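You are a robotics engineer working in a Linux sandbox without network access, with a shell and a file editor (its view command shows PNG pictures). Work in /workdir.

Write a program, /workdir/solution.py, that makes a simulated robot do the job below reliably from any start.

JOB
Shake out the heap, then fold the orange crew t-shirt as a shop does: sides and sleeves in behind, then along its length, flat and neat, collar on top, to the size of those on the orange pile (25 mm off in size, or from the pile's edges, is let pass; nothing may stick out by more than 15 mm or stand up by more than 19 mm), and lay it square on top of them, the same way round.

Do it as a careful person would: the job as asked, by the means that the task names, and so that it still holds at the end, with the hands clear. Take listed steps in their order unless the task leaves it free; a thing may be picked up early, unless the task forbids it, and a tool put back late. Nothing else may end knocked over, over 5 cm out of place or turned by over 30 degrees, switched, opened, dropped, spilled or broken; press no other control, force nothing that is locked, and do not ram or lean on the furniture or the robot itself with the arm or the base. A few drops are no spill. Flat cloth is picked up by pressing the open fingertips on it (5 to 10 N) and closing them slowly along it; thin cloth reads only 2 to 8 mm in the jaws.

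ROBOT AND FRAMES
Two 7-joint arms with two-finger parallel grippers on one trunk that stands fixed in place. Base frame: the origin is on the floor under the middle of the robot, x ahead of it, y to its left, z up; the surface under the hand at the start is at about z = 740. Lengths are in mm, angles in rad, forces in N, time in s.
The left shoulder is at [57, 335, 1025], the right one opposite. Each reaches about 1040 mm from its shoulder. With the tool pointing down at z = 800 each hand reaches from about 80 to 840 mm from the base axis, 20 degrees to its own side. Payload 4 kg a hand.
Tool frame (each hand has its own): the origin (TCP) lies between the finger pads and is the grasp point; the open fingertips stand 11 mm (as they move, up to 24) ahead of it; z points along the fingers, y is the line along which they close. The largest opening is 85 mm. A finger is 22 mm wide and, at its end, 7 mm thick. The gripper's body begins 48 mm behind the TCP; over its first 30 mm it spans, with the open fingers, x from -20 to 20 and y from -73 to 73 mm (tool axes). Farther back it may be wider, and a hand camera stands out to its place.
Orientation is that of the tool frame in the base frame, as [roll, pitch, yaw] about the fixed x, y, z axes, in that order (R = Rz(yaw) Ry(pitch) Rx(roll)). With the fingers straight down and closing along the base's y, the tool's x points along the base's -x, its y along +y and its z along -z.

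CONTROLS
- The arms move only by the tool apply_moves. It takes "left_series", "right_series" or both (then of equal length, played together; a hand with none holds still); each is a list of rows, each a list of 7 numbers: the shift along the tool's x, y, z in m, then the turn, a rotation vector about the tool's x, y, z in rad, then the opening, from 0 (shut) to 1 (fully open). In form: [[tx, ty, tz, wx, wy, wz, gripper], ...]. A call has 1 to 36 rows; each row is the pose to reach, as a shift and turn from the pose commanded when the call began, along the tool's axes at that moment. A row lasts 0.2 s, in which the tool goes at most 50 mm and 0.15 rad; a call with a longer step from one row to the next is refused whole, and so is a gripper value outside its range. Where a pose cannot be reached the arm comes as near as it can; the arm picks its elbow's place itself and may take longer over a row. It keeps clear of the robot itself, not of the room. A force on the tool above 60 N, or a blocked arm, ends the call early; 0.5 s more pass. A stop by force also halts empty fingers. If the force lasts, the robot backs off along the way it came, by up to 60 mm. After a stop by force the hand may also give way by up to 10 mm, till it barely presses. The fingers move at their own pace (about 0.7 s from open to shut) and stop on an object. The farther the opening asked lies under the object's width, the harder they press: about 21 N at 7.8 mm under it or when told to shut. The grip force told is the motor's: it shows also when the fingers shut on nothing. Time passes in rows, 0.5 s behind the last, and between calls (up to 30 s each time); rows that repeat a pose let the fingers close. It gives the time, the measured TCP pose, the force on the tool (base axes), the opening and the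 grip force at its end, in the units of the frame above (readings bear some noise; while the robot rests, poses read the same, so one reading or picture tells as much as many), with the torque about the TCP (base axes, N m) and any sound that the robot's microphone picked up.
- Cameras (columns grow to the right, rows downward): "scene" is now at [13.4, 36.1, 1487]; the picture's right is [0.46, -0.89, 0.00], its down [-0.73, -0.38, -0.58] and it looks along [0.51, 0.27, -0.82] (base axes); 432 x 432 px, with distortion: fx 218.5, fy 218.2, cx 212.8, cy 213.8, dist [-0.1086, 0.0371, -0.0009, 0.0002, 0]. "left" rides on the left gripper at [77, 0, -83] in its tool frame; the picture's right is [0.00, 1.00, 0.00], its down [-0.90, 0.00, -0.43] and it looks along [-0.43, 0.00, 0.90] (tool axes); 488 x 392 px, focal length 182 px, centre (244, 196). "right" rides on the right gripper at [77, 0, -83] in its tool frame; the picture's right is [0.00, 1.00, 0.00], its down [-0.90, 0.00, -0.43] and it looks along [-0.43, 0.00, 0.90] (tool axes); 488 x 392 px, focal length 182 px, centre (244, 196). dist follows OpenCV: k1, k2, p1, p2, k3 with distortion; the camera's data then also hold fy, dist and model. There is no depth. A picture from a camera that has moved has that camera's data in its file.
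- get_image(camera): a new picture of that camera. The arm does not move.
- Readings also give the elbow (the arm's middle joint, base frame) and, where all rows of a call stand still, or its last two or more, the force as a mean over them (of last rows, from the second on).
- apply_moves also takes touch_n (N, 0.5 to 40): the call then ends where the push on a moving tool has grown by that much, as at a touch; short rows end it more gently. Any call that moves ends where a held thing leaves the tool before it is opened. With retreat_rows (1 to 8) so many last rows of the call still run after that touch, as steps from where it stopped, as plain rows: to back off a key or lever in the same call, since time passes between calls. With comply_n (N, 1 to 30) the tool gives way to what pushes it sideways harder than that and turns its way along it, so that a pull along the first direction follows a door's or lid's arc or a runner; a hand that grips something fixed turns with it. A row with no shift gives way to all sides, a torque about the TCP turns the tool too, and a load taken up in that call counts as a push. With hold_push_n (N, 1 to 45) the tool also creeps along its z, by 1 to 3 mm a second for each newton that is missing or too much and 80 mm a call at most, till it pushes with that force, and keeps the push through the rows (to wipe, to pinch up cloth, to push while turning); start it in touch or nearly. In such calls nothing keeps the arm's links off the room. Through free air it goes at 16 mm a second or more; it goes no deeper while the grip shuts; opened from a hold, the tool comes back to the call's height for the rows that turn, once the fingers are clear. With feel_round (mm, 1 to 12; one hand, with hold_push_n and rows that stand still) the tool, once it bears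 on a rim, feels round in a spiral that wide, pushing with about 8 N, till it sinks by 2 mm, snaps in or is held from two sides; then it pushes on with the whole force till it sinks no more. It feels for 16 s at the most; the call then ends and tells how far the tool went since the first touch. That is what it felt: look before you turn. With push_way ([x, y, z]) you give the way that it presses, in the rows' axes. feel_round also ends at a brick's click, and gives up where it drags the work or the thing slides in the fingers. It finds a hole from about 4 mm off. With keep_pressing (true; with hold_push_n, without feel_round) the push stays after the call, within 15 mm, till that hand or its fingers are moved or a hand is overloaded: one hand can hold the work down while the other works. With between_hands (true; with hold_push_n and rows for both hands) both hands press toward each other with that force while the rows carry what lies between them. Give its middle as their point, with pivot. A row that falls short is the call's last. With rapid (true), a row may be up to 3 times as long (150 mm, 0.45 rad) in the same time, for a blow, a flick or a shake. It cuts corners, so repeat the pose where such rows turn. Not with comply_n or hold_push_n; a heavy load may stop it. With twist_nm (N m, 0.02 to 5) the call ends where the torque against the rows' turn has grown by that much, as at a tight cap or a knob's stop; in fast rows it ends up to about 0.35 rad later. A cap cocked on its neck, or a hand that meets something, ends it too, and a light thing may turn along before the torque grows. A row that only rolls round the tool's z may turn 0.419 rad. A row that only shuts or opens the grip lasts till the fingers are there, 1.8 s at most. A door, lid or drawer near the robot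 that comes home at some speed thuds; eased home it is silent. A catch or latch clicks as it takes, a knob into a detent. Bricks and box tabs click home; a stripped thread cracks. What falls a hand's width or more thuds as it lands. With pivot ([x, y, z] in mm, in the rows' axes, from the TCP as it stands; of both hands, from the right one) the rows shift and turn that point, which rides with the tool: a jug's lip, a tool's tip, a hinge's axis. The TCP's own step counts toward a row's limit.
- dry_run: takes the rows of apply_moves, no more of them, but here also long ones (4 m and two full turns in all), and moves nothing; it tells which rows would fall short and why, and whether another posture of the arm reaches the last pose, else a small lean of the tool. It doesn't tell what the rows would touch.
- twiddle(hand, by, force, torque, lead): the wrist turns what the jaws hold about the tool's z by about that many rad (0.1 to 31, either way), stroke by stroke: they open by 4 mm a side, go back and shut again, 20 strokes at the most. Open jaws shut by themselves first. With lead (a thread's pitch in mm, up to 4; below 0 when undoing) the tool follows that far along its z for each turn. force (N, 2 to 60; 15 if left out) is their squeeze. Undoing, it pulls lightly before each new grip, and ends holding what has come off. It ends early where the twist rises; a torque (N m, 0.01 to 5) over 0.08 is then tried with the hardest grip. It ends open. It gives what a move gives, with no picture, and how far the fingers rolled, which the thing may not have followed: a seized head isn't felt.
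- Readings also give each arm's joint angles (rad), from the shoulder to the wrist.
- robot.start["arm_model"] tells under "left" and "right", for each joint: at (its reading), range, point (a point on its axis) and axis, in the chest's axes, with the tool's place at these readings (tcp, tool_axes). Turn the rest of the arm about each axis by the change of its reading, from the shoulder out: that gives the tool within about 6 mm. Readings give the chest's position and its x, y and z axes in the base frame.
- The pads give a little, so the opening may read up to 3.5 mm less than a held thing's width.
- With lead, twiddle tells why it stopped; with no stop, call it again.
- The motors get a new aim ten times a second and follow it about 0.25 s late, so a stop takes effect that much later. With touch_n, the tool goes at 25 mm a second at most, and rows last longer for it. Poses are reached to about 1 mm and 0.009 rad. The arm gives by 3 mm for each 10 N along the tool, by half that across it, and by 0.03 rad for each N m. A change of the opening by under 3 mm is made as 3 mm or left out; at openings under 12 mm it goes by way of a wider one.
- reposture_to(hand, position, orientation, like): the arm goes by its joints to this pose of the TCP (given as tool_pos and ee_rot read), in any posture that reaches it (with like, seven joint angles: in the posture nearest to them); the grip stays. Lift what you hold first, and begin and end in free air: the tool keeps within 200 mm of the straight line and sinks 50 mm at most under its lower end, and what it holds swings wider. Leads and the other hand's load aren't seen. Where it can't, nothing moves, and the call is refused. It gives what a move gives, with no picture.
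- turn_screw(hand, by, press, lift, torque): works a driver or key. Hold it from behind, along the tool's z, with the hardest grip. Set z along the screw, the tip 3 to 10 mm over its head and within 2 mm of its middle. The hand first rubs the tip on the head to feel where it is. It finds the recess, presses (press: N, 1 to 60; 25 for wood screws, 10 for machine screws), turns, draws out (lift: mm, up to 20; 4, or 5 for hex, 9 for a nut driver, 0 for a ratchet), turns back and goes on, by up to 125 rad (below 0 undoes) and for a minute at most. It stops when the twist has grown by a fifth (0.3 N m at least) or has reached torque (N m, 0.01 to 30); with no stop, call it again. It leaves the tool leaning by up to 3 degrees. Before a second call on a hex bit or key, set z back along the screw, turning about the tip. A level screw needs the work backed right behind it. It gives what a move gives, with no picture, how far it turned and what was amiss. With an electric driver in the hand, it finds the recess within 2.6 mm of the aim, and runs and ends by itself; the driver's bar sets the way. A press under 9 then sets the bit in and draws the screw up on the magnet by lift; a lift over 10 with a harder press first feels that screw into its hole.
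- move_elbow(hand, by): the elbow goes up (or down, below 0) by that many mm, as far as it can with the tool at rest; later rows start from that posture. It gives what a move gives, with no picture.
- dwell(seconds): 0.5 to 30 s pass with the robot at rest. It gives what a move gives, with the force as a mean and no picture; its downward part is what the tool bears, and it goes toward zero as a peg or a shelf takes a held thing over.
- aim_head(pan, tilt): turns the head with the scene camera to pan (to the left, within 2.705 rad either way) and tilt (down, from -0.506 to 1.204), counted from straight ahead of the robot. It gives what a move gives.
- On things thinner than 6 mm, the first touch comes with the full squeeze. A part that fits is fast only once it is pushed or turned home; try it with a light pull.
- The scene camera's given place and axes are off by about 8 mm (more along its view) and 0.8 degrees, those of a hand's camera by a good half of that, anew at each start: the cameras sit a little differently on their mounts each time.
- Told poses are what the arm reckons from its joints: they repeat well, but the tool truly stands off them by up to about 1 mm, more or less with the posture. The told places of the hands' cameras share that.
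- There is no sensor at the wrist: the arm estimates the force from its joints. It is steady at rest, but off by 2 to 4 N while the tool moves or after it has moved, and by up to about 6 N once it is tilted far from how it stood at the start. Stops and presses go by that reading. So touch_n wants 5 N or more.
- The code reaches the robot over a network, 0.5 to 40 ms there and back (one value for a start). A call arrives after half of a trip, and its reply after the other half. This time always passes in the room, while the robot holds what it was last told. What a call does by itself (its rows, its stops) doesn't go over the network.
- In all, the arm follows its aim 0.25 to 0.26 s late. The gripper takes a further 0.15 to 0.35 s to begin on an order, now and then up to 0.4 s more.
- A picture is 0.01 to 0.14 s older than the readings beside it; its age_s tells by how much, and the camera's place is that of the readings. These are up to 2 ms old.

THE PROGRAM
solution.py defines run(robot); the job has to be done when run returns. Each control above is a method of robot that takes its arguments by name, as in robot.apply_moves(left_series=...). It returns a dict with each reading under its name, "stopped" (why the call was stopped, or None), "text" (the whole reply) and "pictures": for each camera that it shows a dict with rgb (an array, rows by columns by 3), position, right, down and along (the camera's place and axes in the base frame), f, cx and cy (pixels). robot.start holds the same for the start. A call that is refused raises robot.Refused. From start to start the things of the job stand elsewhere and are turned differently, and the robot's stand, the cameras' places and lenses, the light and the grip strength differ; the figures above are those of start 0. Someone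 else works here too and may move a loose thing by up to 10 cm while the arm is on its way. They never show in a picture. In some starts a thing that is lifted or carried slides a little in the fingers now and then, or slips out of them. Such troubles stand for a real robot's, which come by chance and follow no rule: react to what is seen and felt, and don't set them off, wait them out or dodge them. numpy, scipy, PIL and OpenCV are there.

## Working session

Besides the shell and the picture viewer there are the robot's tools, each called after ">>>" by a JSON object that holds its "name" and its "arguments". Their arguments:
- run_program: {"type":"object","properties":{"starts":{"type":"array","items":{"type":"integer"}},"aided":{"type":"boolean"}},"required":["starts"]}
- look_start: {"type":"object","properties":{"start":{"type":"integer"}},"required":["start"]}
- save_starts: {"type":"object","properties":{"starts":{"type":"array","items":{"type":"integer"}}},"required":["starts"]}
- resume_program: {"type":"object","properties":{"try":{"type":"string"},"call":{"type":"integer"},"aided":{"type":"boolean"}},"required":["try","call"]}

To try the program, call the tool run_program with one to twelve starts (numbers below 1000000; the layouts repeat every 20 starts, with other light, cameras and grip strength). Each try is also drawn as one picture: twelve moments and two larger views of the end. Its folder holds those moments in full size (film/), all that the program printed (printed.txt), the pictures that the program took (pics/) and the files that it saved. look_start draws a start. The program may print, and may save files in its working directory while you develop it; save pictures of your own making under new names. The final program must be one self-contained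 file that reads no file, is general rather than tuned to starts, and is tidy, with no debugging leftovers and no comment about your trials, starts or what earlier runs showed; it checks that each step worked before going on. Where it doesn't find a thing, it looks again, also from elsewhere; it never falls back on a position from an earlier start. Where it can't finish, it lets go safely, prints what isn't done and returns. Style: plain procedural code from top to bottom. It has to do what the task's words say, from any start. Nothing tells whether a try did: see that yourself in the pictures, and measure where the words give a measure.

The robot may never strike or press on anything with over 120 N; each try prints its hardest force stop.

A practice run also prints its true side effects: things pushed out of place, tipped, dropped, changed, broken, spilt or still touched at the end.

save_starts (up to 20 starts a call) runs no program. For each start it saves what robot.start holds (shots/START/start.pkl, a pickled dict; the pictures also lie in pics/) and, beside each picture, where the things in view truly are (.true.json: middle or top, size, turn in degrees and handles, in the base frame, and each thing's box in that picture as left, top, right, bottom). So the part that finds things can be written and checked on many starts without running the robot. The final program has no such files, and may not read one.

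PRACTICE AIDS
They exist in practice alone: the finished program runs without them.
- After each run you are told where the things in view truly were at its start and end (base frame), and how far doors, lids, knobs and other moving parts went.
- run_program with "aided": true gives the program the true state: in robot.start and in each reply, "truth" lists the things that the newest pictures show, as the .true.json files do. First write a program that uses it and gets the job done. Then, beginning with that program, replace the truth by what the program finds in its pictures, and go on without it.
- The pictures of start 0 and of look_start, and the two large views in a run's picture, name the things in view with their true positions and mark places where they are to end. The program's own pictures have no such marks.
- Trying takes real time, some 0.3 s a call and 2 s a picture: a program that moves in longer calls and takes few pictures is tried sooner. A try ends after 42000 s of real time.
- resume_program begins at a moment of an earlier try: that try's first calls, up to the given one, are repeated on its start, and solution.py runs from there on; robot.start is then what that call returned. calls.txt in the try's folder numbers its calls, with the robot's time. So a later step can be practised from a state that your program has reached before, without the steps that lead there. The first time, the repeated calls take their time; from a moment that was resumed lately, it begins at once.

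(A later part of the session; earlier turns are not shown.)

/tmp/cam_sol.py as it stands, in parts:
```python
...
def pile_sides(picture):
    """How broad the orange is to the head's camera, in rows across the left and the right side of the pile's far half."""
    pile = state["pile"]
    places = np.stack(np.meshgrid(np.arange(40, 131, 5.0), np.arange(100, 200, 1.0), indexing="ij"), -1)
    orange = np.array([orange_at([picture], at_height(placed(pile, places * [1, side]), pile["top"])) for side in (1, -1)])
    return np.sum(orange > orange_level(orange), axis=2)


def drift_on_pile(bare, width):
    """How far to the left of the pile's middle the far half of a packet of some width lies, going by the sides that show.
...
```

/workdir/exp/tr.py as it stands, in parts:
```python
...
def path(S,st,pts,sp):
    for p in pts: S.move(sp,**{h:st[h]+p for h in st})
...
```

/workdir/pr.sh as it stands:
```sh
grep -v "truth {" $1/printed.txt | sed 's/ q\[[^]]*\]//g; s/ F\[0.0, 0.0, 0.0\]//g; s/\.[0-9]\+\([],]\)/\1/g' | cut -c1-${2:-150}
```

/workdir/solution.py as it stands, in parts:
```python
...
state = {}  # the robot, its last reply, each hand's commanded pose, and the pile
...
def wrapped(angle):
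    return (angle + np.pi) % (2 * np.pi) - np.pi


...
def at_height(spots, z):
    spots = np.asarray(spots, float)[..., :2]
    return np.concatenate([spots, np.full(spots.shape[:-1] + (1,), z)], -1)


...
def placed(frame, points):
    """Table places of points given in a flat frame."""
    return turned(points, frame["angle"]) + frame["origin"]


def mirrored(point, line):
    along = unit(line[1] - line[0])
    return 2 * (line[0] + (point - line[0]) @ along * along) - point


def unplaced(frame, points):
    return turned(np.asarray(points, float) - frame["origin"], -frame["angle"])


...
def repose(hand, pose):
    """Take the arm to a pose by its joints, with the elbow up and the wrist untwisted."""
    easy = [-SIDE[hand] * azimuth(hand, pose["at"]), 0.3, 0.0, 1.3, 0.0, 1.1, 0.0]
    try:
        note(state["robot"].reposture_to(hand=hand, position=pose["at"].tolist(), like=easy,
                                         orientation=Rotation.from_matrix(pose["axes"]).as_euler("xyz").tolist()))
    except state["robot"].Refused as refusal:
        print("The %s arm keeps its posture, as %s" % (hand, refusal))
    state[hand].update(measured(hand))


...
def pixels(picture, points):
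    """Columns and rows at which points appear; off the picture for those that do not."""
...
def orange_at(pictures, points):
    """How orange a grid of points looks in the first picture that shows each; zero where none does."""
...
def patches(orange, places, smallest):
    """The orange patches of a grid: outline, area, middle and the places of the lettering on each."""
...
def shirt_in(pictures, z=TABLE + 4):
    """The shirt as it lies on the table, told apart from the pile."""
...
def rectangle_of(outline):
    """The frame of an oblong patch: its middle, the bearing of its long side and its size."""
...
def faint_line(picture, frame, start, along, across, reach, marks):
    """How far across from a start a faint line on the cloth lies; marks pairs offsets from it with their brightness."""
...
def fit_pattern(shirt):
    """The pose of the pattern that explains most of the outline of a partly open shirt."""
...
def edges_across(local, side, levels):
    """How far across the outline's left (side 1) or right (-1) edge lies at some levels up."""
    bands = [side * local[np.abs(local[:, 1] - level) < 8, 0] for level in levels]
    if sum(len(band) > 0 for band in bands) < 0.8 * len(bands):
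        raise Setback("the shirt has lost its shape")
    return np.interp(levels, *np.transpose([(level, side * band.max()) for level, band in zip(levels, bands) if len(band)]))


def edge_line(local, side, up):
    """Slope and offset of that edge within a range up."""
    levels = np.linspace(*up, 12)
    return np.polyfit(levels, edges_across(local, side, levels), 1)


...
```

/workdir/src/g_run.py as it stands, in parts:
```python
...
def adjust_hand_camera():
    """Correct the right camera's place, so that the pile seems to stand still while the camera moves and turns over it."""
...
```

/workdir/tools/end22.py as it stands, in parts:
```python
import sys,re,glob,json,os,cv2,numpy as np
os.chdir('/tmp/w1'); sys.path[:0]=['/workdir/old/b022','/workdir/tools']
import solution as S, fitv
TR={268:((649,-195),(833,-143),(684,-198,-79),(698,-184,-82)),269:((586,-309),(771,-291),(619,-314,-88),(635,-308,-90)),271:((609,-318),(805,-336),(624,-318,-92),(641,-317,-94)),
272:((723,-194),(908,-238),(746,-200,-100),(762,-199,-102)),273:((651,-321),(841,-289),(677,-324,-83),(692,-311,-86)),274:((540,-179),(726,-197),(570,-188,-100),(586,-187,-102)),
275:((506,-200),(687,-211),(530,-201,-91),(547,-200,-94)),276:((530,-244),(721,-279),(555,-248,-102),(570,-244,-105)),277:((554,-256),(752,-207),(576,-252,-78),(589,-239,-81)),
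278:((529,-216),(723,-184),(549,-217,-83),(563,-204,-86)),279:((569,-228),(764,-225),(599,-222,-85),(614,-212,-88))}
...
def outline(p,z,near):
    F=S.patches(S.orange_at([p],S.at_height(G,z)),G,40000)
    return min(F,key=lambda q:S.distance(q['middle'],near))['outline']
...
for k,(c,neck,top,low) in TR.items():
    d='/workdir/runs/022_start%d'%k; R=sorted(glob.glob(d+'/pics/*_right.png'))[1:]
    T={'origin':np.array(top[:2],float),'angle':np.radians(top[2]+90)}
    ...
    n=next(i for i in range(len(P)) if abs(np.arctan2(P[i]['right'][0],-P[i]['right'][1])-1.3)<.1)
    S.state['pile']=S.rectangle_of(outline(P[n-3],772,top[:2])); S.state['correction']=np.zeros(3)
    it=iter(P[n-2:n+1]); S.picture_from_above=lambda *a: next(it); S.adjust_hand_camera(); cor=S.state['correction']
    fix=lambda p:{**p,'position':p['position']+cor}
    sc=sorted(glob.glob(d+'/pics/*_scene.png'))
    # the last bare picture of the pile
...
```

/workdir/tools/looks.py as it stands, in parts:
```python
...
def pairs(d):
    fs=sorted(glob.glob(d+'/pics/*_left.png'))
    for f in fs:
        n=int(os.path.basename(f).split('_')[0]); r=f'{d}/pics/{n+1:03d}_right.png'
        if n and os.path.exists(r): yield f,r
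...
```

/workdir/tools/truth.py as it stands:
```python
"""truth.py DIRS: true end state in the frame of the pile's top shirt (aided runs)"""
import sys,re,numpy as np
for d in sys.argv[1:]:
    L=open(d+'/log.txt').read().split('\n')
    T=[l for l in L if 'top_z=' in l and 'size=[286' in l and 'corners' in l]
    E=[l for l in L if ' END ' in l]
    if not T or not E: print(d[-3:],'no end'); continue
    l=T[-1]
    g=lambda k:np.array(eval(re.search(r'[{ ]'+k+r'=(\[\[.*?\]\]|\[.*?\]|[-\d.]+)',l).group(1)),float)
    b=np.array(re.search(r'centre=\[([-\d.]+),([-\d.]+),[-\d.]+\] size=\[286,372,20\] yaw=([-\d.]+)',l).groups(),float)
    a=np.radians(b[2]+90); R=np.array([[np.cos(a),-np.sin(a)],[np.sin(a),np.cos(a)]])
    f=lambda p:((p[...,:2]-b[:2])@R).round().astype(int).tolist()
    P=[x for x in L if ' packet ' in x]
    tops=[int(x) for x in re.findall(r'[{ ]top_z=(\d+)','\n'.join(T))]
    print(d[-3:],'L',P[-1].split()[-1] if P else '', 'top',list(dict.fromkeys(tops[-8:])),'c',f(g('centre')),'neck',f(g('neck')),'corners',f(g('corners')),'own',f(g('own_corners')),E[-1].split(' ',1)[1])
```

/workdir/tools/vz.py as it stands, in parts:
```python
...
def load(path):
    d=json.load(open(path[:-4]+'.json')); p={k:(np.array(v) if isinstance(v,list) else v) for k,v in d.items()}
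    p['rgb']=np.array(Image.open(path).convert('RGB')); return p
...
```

View /workdir/view/s22.png

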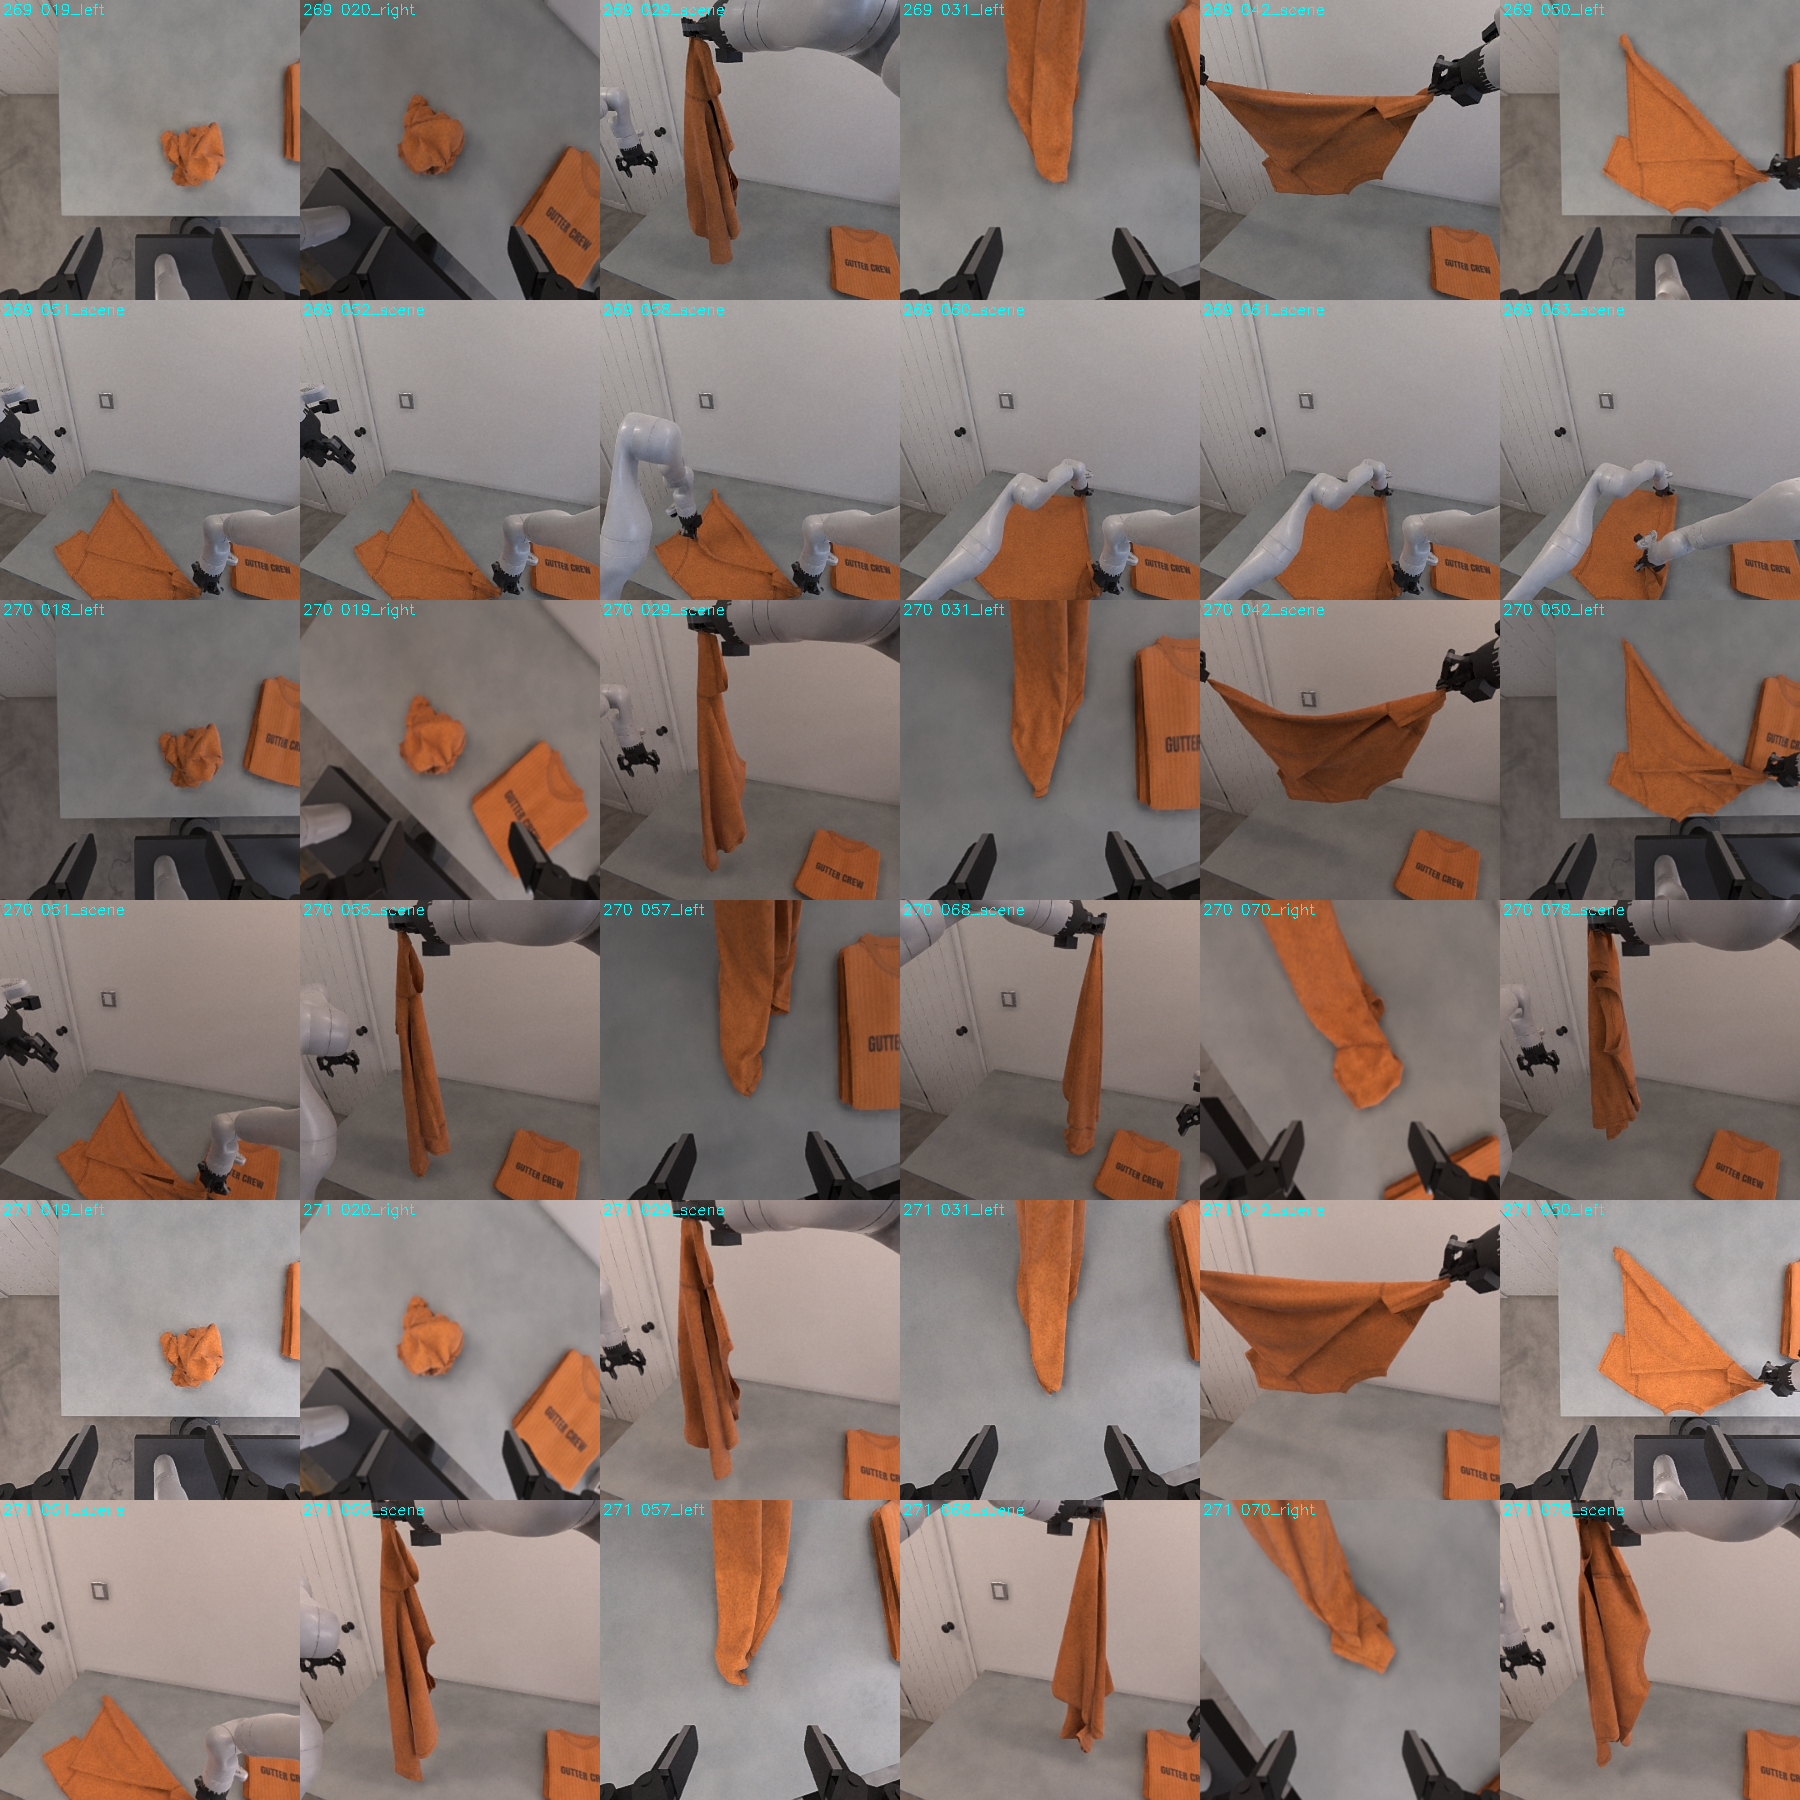

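```bash
cd /workdir; cat > tools/diag22.py <<'E'
import sys,re,glob,json,os,cv2,numpy as np
os.chdir('/tmp/w1'); sys.path[:0]=['/workdir/old/b022','/workdir/tools']
import solution as S, fitv
for k in range(268,280):
    d='/workdir/runs/022_start%d'%k
    p=fitv.load(sorted(glob.glob(d+'/pics/*_right.png'))[6],'right')
    F=S.patches(S.orange_at([p],S.at_height(S.GRID,772)),S.GRID,40000); S.state['pile']={**S.rectangle_of(min(F,key=lambda q:q['middle'][1])['outline']),'top':779}
    for f in sorted(glob.glob(d+'/pics/*_left.png'))[1:]:
        p=fitv.load(f,'left')
        if abs(p['position'][2]-1400)>10: continue
        sh=S.shirt_in([p])
        if sh['area']<100000: continue
        fit=S.fit_pattern(sh); local=S.unplaced(fit,sh['outline']); levels=np.linspace(70,400,23)
        try:
            crease=S.edge_line(local,-1,(120,380)); crooked=np.std(S.edges_across(local,-1,levels)-np.polyval(S.edge_line(local,-1,(70,400)),levels))
        except Exception: crease=[0,0]; crooked=99
        print(k,f[-12:-9],'area %.0f score %.0f ink %.0f ang %.2f at247 %.0f slope %.2f crooked %.1f'%(sh['area']/1000,fit['score'],fit['ink'],S.wrapped(fit['angle']-np.pi/2-.08),np.polyval(crease,247),crease[0],crooked),fit['origin'].round())
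        if k not in (270,271): break
E
python3 tools/diag22.py; for k in 269 270 271; do sed -n 30,42p runs/022_start$k/calls.txt | tr '\n' ';'; echo; done; grep -h " span " runs/02[01]*/log.txt runs/019*/log.txt | cut -d' ' -f3- | sort | uniq -c | sort -k2 | tr '\n' ';'; cat runs/022_start270/pics/031_left.json | head -30 | tr -d '\n '
```

```text
268 050 area 202 score 1230 ink 0 ang 0.10 at247 4 slope -0.85 crooked 4.4 [931. 262.]
269 050 area 205 score 1350 ink 0 ang -0.04 at247 22 slope -1.15 crooked 5.3 [939. 257.]
270 050 area 181 score 1113 ink 0 ang 0.03 at247 59 slope -0.75 crooked 4.7 [917. 278.]
270 097 area 185 score 540 ink 0 ang -0.42 at247 0 slope 0.00 crooked 99.0 [922. 163.]
270 121 area 185 score 494 ink 0 ang -0.43 at247 0 slope 0.00 crooked 99.0 [920. 154.]
271 050 area 195 score 1211 ink 0 ang -0.09 at247 55 slope -1.22 crooked 8.8 [935. 251.]
271 097 area 204 score 1090 ink 0 ang -0.02 at247 29 slope -1.08 crooked 1.6 [931. 262.]
271 118 area 256 score 1246 ink 0 ang -0.03 at247 -119 slope -0.03 crooked 1.5 [943. 240.]
271 130 area 172 score 569 ink 0 ang -0.06 at247 -104 slope -0.07 crooked 1.5 [939. 216.]
272 050 area 195 score 1327 ink 0 ang 0.01 at247 38 slope -0.94 crooked 2.4 [925. 273.]
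273 050 area 209 score 1268 ink 0 ang 0.02 at247 12 slope -0.95 crooked 2.1 [919. 279.]
274 051 area 205 score 1268 ink 0 ang 0.07 at247 3 slope -0.85 crooked 1.9 [909. 288.]
275 050 area 199 score 1139 ink 0 ang 0.04 at247 13 slope -1.00 crooked 4.4 [931. 252.]
276 050 area 193 score 1140 ink 0 ang 0.07 at247 27 slope -0.96 crooked 3.1 [925. 263.]
277 050 area 205 score 1090 ink 0 ang -0.07 at247 31 slope -1.16 crooked 2.9 [919. 257.]
278 050 area 193 score 1217 ink 0 ang 0.07 at247 29 slope -0.98 crooked 4.7 [937. 263.]
279 050 area 203 score 1138 ink 0 ang 0.06 at247 8 slope -0.96 crooked 3.3 [933. 256.]
30 45.0 s apply_moves;31 49.2 s apply_moves;32 51.1 s apply_moves;33 53.8 s apply_moves;34 53.9 s get_image;35 56.3 s apply_moves;36 60.5 s apply_moves;37 61.3 s apply_moves;38 63.4 s apply_moves;39 66.8 s apply_moves;40 66.8 s get_image;41 66.9 s get_image;42 67.1 s get_image;
30 43.0 s apply_moves;31 47.1 s apply_moves;32 49.7 s apply_moves;33 52.4 s apply_moves;34 52.4 s get_image;35 54.8 s apply_moves;36 58.8 s apply_moves;37 59.5 s apply_moves;38 62.1 s apply_moves;39 66.0 s apply_moves;40 66.0 s get_image;41 66.0 s get_image;42 69.4 s apply_moves;
30 40.2 s apply_moves;31 43.9 s apply_moves;32 45.8 s apply_moves;33 48.5 s apply_moves;34 48.5 s get_image;35 50.9 s apply_moves;36 54.0 s apply_moves;37 54.7 s apply_moves;38 56.8 s apply_moves;39 60.0 s apply_moves;40 60.0 s get_image;41 60.0 s get_image;42 64.0 s apply_moves;
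      1 552 720 718;      1 565 720 719;      1 569 720 719;      1 573 720 719;      1 575 720 719;      1 589 720 718;      1 595 720 719;      1 604 720 720;      1 613 720 719;      1 614 720 719;      1 616 720 718;      1 619 720 718;      1 619 720 719;      1 627 720 720;      1 633 720 719;      1 634 720 719;      1 635 720 720;      1 646 720 721;      3 650 720 718;      6 650 720 719;     11 650 720 720;      1 650 720 721;{"position":[510.1,202.6,1140.9],"right":[-0.286,-0.9583,0.0022],"down":[-0.9579,0.286,0.0249],"along":[-0.0245,0.005,-0.9997],"f":181.7,"cx":244.0,"cy":196.0,"age_s":0.102}
```

```bash
cd /workdir; cat > tools/diag22b.py <<'E'
import sys,re,glob,json,os,cv2,numpy as np
os.chdir('/tmp/w1'); sys.path[:0]=['/workdir/old/b022','/workdir/tools']
import solution as S, fitv
ims=[]
for k in range(268,280):
    d='/workdir/runs/022_start%d'%k
    p=fitv.load(sorted(glob.glob(d+'/pics/*_right.png'))[6],'right')
    F=S.patches(S.orange_at([p],S.at_height(S.GRID,772)),S.GRID,40000); S.state['pile']={**S.rectangle_of(min(F,key=lambda q:q['middle'][1])['outline']),'top':779}
    f=[f for f in sorted(glob.glob(d+'/pics/*_left.png')) if f[-12:-9] in('050','051')][0]
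    p=fitv.load(f,'left'); sh=S.shirt_in([p]); fit=S.fit_pattern(sh); local=S.unplaced(fit,sh['outline'])
    crease=S.edge_line(local,-1,(120,380))
    stitch = 208 + S.faint_line(p, fit, np.array([208, 430]), np.array([0, -150]), [1, 0], 33, [(-7, 0.5), (0, -1), (7, 0.5)])
    edge = 480 + S.faint_line(p, fit, np.array([180, 480]), np.array([-110, 0]), [0, 1], 48, [(-4, 1), (3, -1)])
    line=np.array([[np.polyval(crease,u),u] for u in (120,380)]); m=S.mirrored(np.array([-243.,0]),line)
    print(k,'at247 %.0f slope %.2f'%(np.polyval(crease,247),crease[0]),'stitch',stitch,'edge',edge,'mirror',m.round())
    if k in (269,270,271,272,277,278):
        L=np.stack(np.meshgrid(np.arange(400,-400,-1.3),np.arange(-60,720,1.3),indexing='xy'),-1)
        im=cv2.remap(p['rgb'],*S.pixels(p,S.at_height(S.placed(fit,L),748)),cv2.INTER_CUBIC)[...,::-1].astype(float)
        im=np.clip((im-cv2.GaussianBlur(im,(0,0),12))*1.6+im,0,255).astype(np.uint8)
        px=lambda q:np.round(np.c_[(400-q[:,0])/1.3,(q[:,1]+60)/1.3]).astype(np.int32)
        cv2.polylines(im,[px(S.PATTERN)],True,(0,255,0),1); cv2.circle(im,tuple(px(np.array([[stitch-3,edge-17]]))[0].tolist()),5,(255,0,0),1); cv2.putText(im,str(k),(2,16),0,.6,(255,255,255),2); ims.append(im)
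cv2.imwrite('/workdir/view/d22.png',np.vstack([np.hstack(ims[:3]),np.hstack(ims[3:])]))
E
python3 tools/diag22b.py
```

```text
268 at247 4 slope -0.85 stitch 204 edge 470 mirror [289. 450.]
269 at247 22 slope -1.15 stitch 216 edge 486 mirror [230. 544.]
270 at247 59 slope -0.75 stitch 241 edge 491 mirror [381. 469.]
271 at247 55 slope -1.22 stitch 230 edge 528 mirror [240. 588.]
272 at247 38 slope -0.94 stitch 232 edge 496 mirror [301. 512.]
273 at247 12 slope -0.95 stitch 221 edge 476 mirror [271. 488.]
274 at247 3 slope -0.85 stitch 228 edge 452 mirror [287. 449.]
275 at247 13 slope -1.00 stitch 206 edge 484 mirror [260. 503.]
276 at247 27 slope -0.96 stitch 216 edge 491 mirror [285. 506.]
277 at247 31 slope -1.16 stitch 208 edge 509 mirror [234. 555.]
278 at247 29 slope -0.98 stitch 218 edge 498 mirror [281. 513.]
279 at247 8 slope -0.96 stitch 204 edge 464 mirror [265. 488.]
```

View /workdir/view/d22.png

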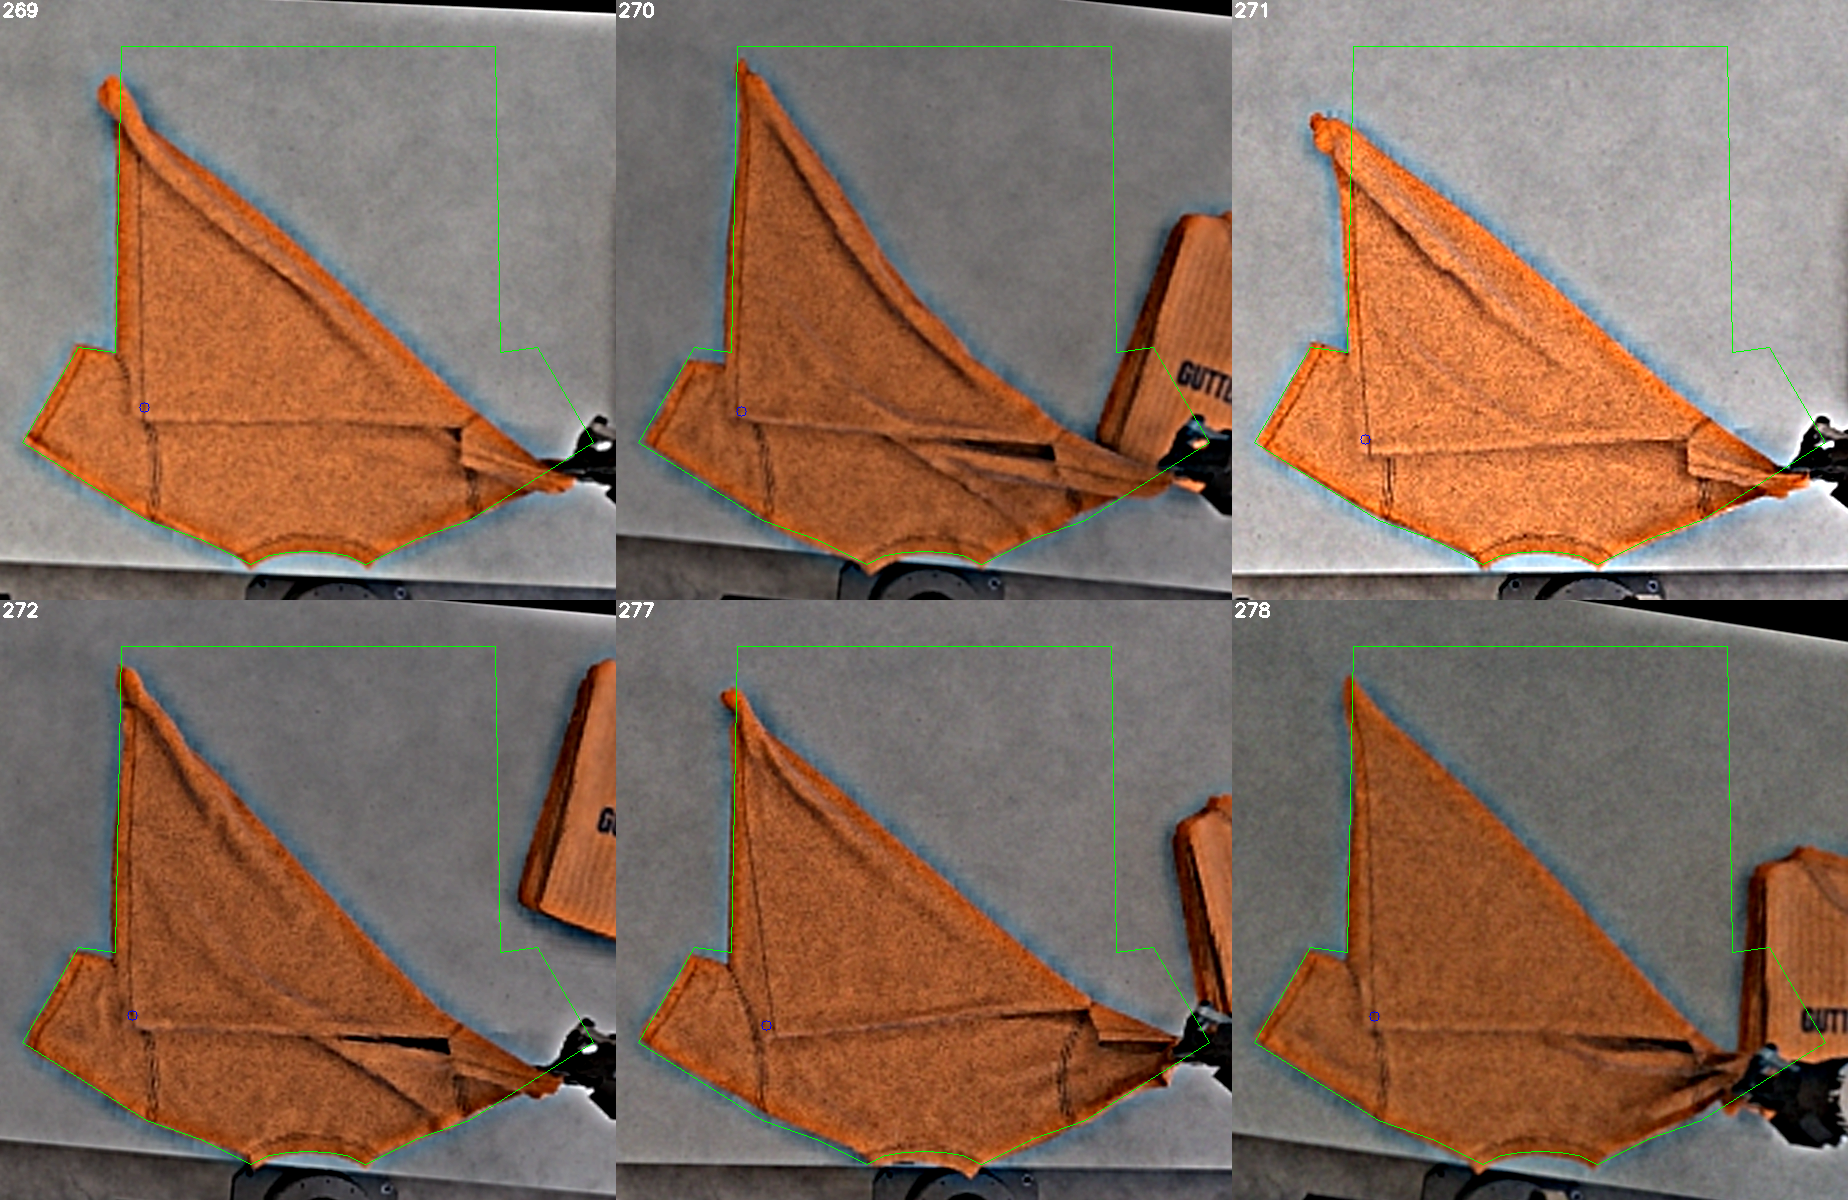

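```bash
cd /workdir; cat > tools/skew22.py <<'E'
import sys,re,glob,json,os,cv2,numpy as np,pickle
exec(open('/workdir/tools/end22.py').read().split("ims=[]")[0])
ims=[]; D={}
for k,(c,neck,top,low) in TR.items():
    d='/workdir/runs/022_start%d'%k; R=sorted(glob.glob(d+'/pics/*_right.png'))[1:]
    T={'origin':np.array(top[:2],float),'angle':np.radians(top[2]+90)}
    P=[fitv.load(f,'right') for f in R]
    n=next(i for i in range(len(P)) if abs(np.arctan2(P[i]['right'][0],-P[i]['right'][1])-1.3)<.1)
    S.state['pile']=S.rectangle_of(outline(P[n-3],772,top[:2])); S.state['correction']=np.zeros(3)
    it=iter(P[n-2:n+1]); S.picture_from_above=lambda *a: next(it); S.adjust_hand_camera(); cor=S.state['correction']
    fix=lambda p:{**p,'position':p['position']+cor}
    ip=[i for i in range(n+1,len(P)) if abs(P[i]['position'][2]-1230)<8 and P[i]['position'][1]>20][-1]
    F=S.patches(S.orange_at([fix(P[ip-1])],S.at_height(S.GRID,772)),S.GRID,40000)
    pile=S.state['pile']={**S.rectangle_of(min(F,key=lambda q:q['middle'][1])['outline']),'top':779}
    packet=S.shirt_in([fix(P[ip])],756)
    # frame from the pattern's top
    sc=[f for f in sorted(glob.glob(d+'/pics/*_scene.png')) if os.path.basename(f)>os.path.basename(R[ip])]
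    W=float(re.search(r'by (\d+) mm;',open(d+'/printed.txt').read())[1])
    SP=[fitv.load(f,'scene') for f in sc]
    bare=S.pile_sides(SP[0]); out=[]
    for p in SP[1:]:
        S.snap=lambda c: p; out.append(round(S.drift_on_pile(bare,W),1))
    print(k,'drifts',out,'neck',S.unplaced(T,neck).round(),'pile',top)
    D[k]=dict(T=T,pile=pile,packet=packet,pic=fix(P[ip]),SP=SP,W=W,neck=S.unplaced(T,neck),c=S.unplaced(T,c),last=fix(P[-1]),laid=[fix(p) for p in P[ip+1:]],bare=fix(P[ip-1]))
    L=np.stack(np.meshgrid(np.arange(240,-240,-1.6),np.arange(200,-200,-1.6),indexing='ij'),-1)
    f=lambda p,z:cv2.remap(p['rgb'],*S.pixels(p,S.at_height(S.placed(T,L),z)),cv2.INTER_CUBIC)[...,::-1].copy()
    fr=S.rectangle_of(packet['outline']); 
    pk=cv2.remap(P[ip]['rgb'],*S.pixels(fix(P[ip]),S.at_height(S.placed({'origin':fr['origin'],'angle':0.0},L),756)),cv2.INTER_CUBIC)[...,::-1].copy()
    im=np.hstack([pk,f(SP[-1],786),f(fix(P[ip+1]),786)]); cv2.putText(im,str(k),(2,16),0,.6,(255,255,255),2); ims.append(im)
ims.append(f(SP[0],779).repeat(3,1))
cv2.imwrite('/workdir/view/k22.png',np.vstack([np.hstack(ims[i:i+2]) for i in range(0,12,2)]))
pickle.dump(D,open('/tmp/D22.pkl','wb'))
E
python3 tools/skew22.py; grep -h "askew\| packet \| drift " runs/02[01]*/log.txt | head -60
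```

```text
268 drifts [np.float64(9.8)] neck [157.  26.] pile (684, -198, -79)
269 drifts [np.float64(13.4)] neck [153.  18.] pile (619, -314, -88)
271 drifts [np.float64(-8.4)] neck [182. -12.] pile (624, -318, -92)
272 drifts [np.float64(-3.2)] neck [166.  -9.] pile (746, -200, -100)
273 drifts [np.float64(9.2)] neck [167.  15.] pile (677, -324, -83)
274 drifts [np.float64(2.8)] neck [155.  18.] pile (570, -188, -100)
275 drifts [np.float64(-5.9)] neck [157.  -7.] pile (530, -201, -91)
276 drifts [np.float64(-9.6)] neck [169.   4.] pile (555, -248, -102)
277 drifts [np.float64(-13.7)] neck [182.   7.] pile (576, -252, -78)
278 drifts [np.float64(-4.9)] neck [177.  12.] pile (549, -217, -83)
279 drifts [np.float64(-4.6)] neck [164. -17.] pile (599, -222, -85)
119.9 packet [-122,124] [-126,132] {left=346 right=353} 331
136.6 drift [10,-1.00] [14,-8] 258 196
136.6 askew 19 {half=71 stagger=-0.76} 0.00
144.3 drift [8,17] [13,10] 258 196
144.3 askew 1.41 {half=71 stagger=-0.76} -0.07
112.8 packet [-122,147] [-142,136] {left=323 right=316} 360
135.2 drift [1.00,20] [19,8] 278 403
135.2 askew -2.55 {half=65 stagger=1.04} 0.00
113.1 packet [-117,126] [-130,132] {left=336 right=326} 345
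134.1 drift [1.00,4.00] [24,-9] 262 477
134.1 askew 9 {half=71 stagger=5.62} 0.00
117.9 packet [-130,138] [-137,135] {left=319 right=324} 349
136.4 drift [-0.50,18] [14,7.22] 272 353
136.4 askew -7.27 {half=66 stagger=-2.05} 0.00
120.5 packet [-116,124] [-129,135] {left=346 right=350} 326
139.0 drift [5.50,15] [15,6.03] 264 274
139.0 askew 4.46 {half=66 stagger=-0.38} 0.00
105.0 packet [-122,132] [-138,138] {left=327 right=337} 338
122.7 drift [1.00,9] [5.35,1.71] 276 198
122.7 askew 2.60 {half=61 stagger=-4.29} 0.00
128.2 packet [-84,-10] [-140,140] {left=322 right=326} 355
133.4 packet [-82,-10] [-139,139] {left=322 right=326} 355
133.7 packet [-128,145] [-144,143] {left=297 right=303} 377
154.3 drift [2.00,24] [17,13] 287 364
154.3 askew -1.80 {half=62 stagger=-3.76} 0.00
110.5 packet [-112,130] [-138,132] {left=333 right=324} 341
131.2 drift [0.00,24] [15,13] 270 365
131.2 askew -13 {half=66 stagger=2.71} 0.00
112.8 packet [-122,134] [-134,133] {left=332 right=335} 346
131.8 drift [11,0.00] [11,-4.71] 267 77
131.8 askew 14 {half=68 stagger=-1.30} 0.00
110.2 packet [-129,144] [-141,140] {left=312 right=322} 360
131.3 drift [14,10] [27,-0.65] 281 322
131.3 askew 14 {half=64 stagger=-5.34} 0.00
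125.9 packet [-130,138] [-142,139] {left=320 right=325} 351
122.4 packet [-135,131] [-144,148] {left=307 right=314} 360
143.6 drift [11,20] [31,7.51] 292 430
143.6 askew 12 {half=60 stagger=-0.57} 0.00
118.7 packet [-120,143] [-144,141] {left=325 right=330} 357
137.6 drift [-1.00,10] [-1.00,4.41] 284 117
137.6 askew 0.23 {half=60 stagger=-3.84} 0.00
142.8 packet [-128,130] [-125,135] {left=334 right=343} 338
160.0 drift [8.00,14] [14,6.17] 260 219
160.0 askew 3.67 {half=68 stagger=-0.93} 0.00
128.0 packet [-128,131] [-133,135] {left=321 right=336} 335
145.4 drift [-1.00,6.00] [0.29,-0.39] 269 155
145.4 askew -0.84 {half=64 stagger=-5.89} 0.00
120.8 packet [-117,142] [-132,129] {left=336 right=342} 346
134.1 packet [-124,134] [-128,134] {left=321 right=329} 354
154.6 drift [0.00,8] [10,-0.96] 263 293
154.6 askew -3.79 {half=67 stagger=-2.42} 0.00
124.7 packet [-131,140] [-136,138] {left=333 right=336} 345
143.6 drift [0.00,24] [11,14] 274 305
143.6 askew -12 {half=63 stagger=-0.37} 0.00
130.1 packet [-131,156] [-131,128] {left=320 right=332} 350
149.1 drift [3.50,11] [7.25,3.74] 259 193
149.1 askew 0.89 {half=69 stagger=-7.80} 0.00
127.3 packet [-118,141] [-139,134] {left=344 right=344} 339
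145.5 drift [-1.00,0.00] [-1.00,-4.97] 272 89
145.5 askew 1.99 {half=63 stagger=-1.96} 0.00
```

View /workdir/view/k22.png

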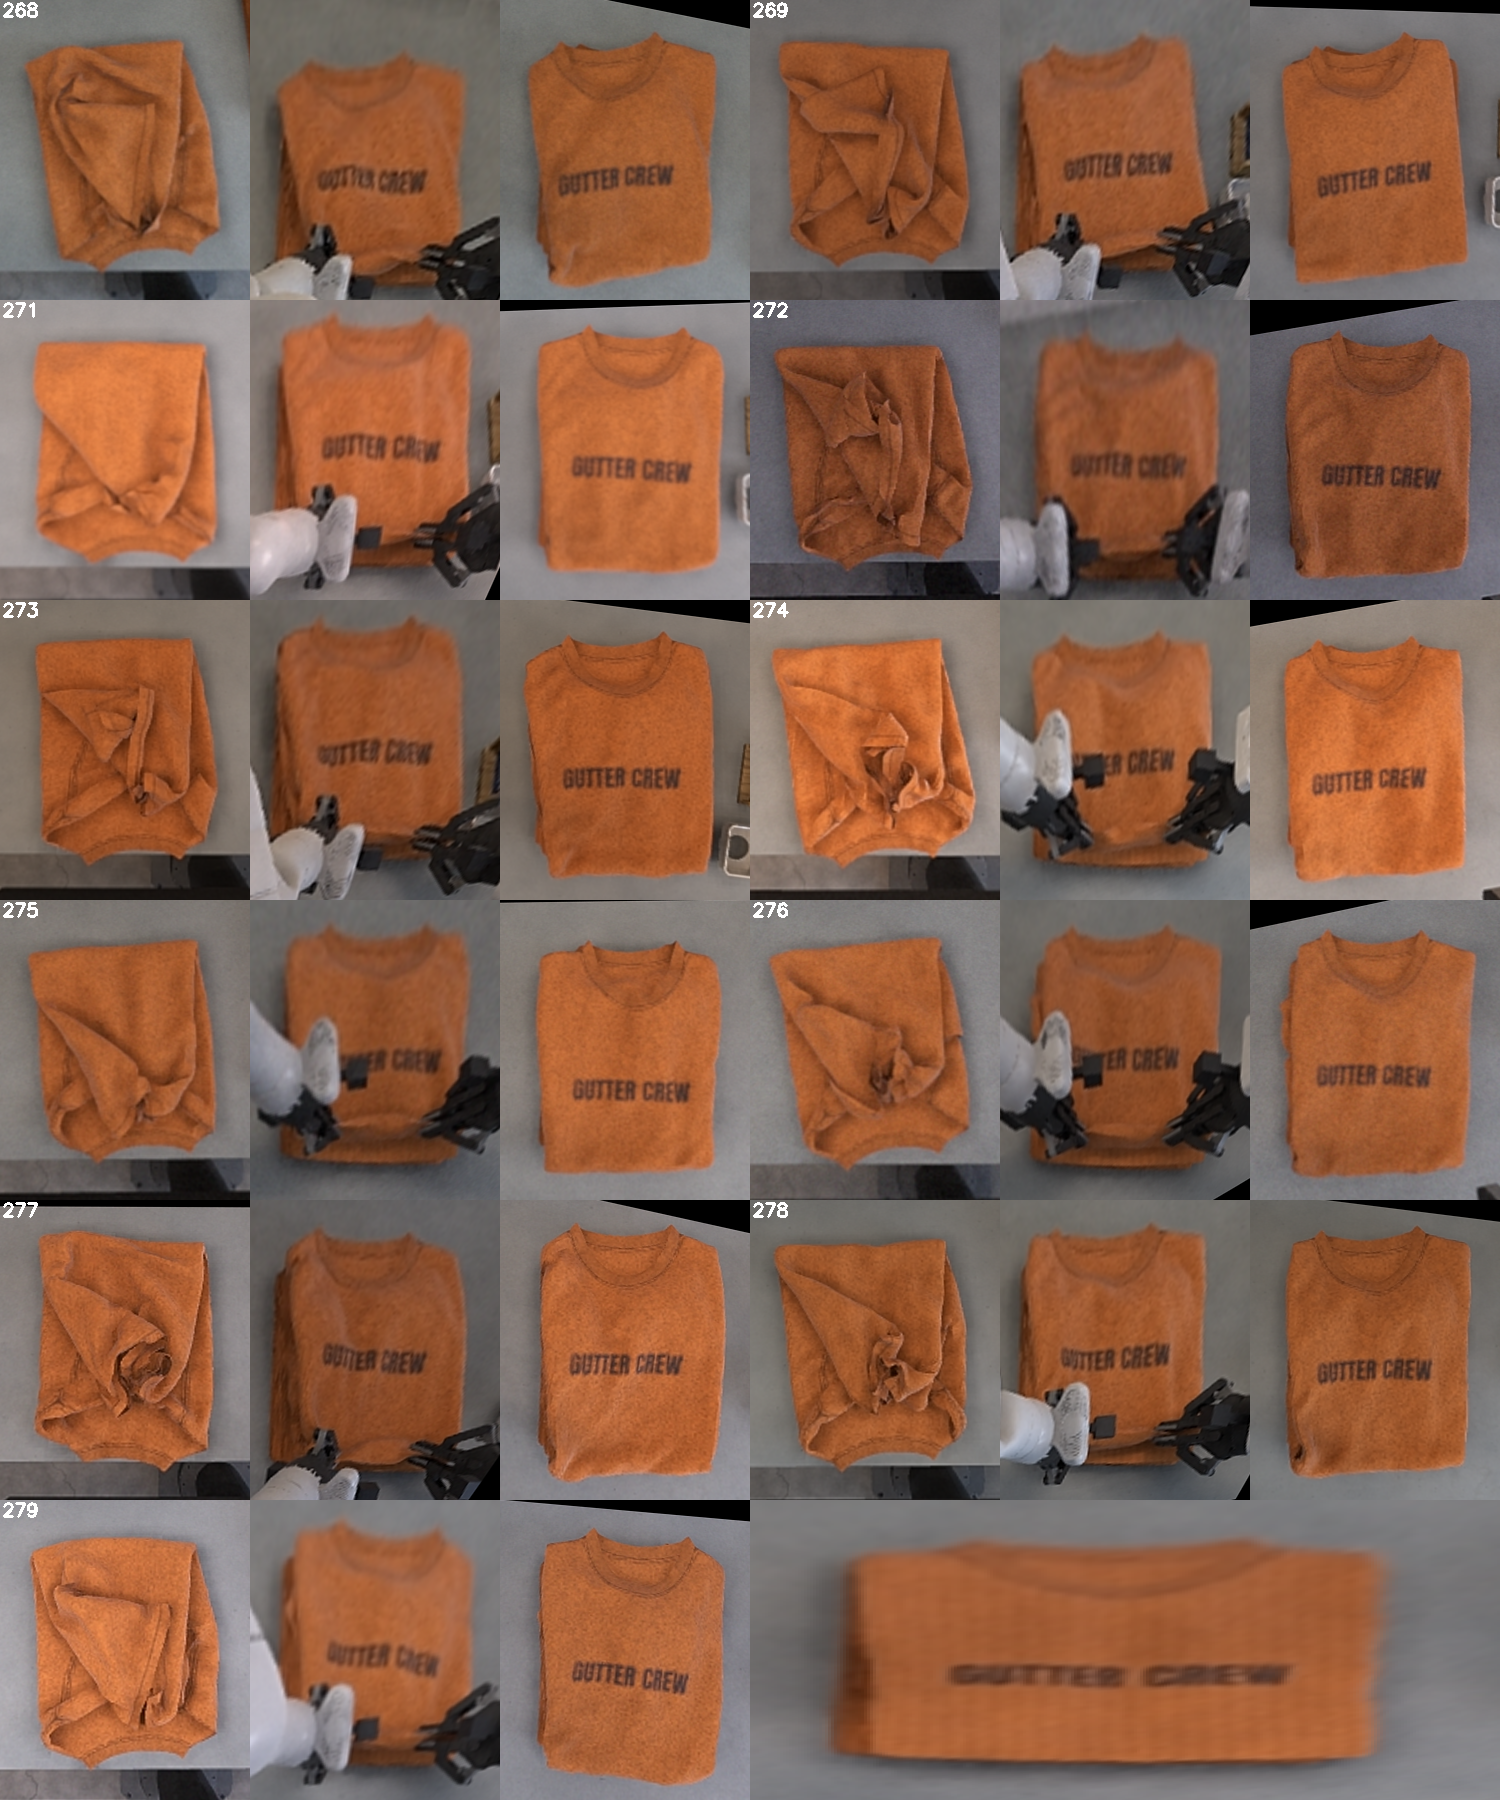

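```bash
cd /workdir; python3 tools/truth.py runs/021* runs/020* 2>&1 | cut -c1-60,200-330 | head -0; python3 tools/truth.py runs/021* runs/020* 2>&1 | sed 's/corners.*own/own/' ; grep -n "length = \|, length = " old/b021/f_fold.py | head; grep -n "far, near" old/b021/f_fold.py; for d in runs/01[6-9]* runs/02[01]*; do n=$(grep -c askew $d/log.txt 2>/dev/null); if [ "${n:-0}" -gt 1 ]; then echo $d $(grep askew $d/log.txt | cut -d' ' -f3 | tr '\n' ' ') $(grep " END " $d/log.txt); fi; done
```

```text
223 no end
252 no end
253 L 360 top [815, 812] c [-26, 4] neck [167, 19] own [[98, 68], [94, -59], [64, -20], [72, 6]] END 9 [21,13,14,23]
254 L 357 top [814, 813] c [-44, 1] neck [151, -9] own [[70, 37], [83, -68], [14, -46], [64, 3]] END 11 [29,9,-5.23,4.55]
255 L 338 top [819, 817] c [-28, 4] neck [165, -5] own [[76, -2], [97, -90], [64, -39], [96, 1]] END 6.00 [20,7.06,5.74,16]
256 L 335 top [821, 819, 816] c [-17, 7] neck [161, -5] own [[121, 133], [138, -48], [76, -13], [45, -57]] END 12 [10,3.72,5.52,10]
257 no end
258 L 354 top [819, 815, 814] c [-30, 5] neck [163, 5] own [[99, 77], [68, -69], [64, -85], [76, -14]] END 11 [26,3.96,6.37,13]
259 L 345 top [821, 815, 811] c [-44, -2] neck [148, -7] own [[94, 70], [41, -89], [55, -30], [28, -17]] END 12 [31,24,-5.98,7.80]
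265 L 350 top [819, 813] c [-30, 1] neck [164, -30] own [[66, 138], [87, -34], [65, 50], [14, 20]] END 9 [27,11,4.86,19]
266 no end
267 L 341 top [821, 817, 815] c [-26, 9] neck [161, -18] own [[102, 90], [130, -54], [16, -2], [66, -11]] END 9 [18,9,1.63,19]
240 L 331 top [821, 815, 814] c [-25, 0] neck [146, -12] own [[156, 104], [106, -100], [60, -18], [17, -36]] END 8 [16,16,-3.34,18]
241 L 360 top [824, 822] c [-2, 5] neck [188, 8] own [[137, 84], [100, -83], [105, -41], [99, 9]] END 8 [-0.79,20,22,21]
242 L 345 top [822, 818, 813] c [-14, 4] neck [168, 23] own [[151, 83], [94, -84], [79, -11], [72, 26]] END 5.61 [11,0.16,13,17]
243 L 349 top [818, 815, 814] c [-13, 2] neck [169, 13] own [[124, 110], [102, -24], [86, -21], [48, -14]] END 10 [8,14,18,13]
244 L 326 top [819, 815] c [-13, 4] neck [158, 6] own [[156, 103], [121, -43], [82, -22], [29, -20]] END 11 [5.07,11,2.99,20]
245 L 338 top [825, 820, 818] c [-27, 6] neck [168, 3] own [[100, 66], [82, -27], [50, -40], [60, 1]] END 13 [17,3.73,15,9]
246 no end
247 L 377 top [826, 820, 815] c [-7, -4] neck [198, -11] own [[69, 148], [71, -99], [108, 19], [89, -33]] END 6.01 [6.49,19,29,18]
248 no end
249 L 341 top [823, 818, 814] c [-15, -4] neck [173, -14] own [[137, 65], [85, -92], [75, -41], [76, 10]] END 8.00 [17,17,15,3.75]
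250 L 346 top [815, 811] c [-24, 11] neck [151, 17] own [[121, 116], [122, -28], [61, 50], [9, -26]] END 9 [19,-1.40,2.32,19]
251 L 360 top [826, 820, 817] c [-15, 8] neck [186, 5] own [[95, 87], [108, -71], [68, 20], [101, 30]] END 7.35 [17,3.69,30,26]
166:    shirt, seam, length = look(), frame["seam"], state["pile"]["size"][0] - 4
279:    length = local[:, 1].max() - (crease["left"] + crease["right"]) / 2
247:    far, near = length / 2 + 18, -length / 2 + 14
runs/019_start229 -19 -17 -11 201.2 END 4.18 [1.12,10,33,25]
runs/019_start231 21 15 11 183.1 END 6.97 [-4.57,26,28,31]
runs/019_start232 13 11 190.4 END 9 [0.22,5.13,30,29]
runs/019_start235 -13 -9 175.9 END 6.53 [11,13,-3.47,38]
runs/019_start237 14 7.96 187.9 END 7.72 [-1.23,11,15,24]
runs/020_start240 19 1.41 178.9 END 8 [16,16,-3.34,18]
```

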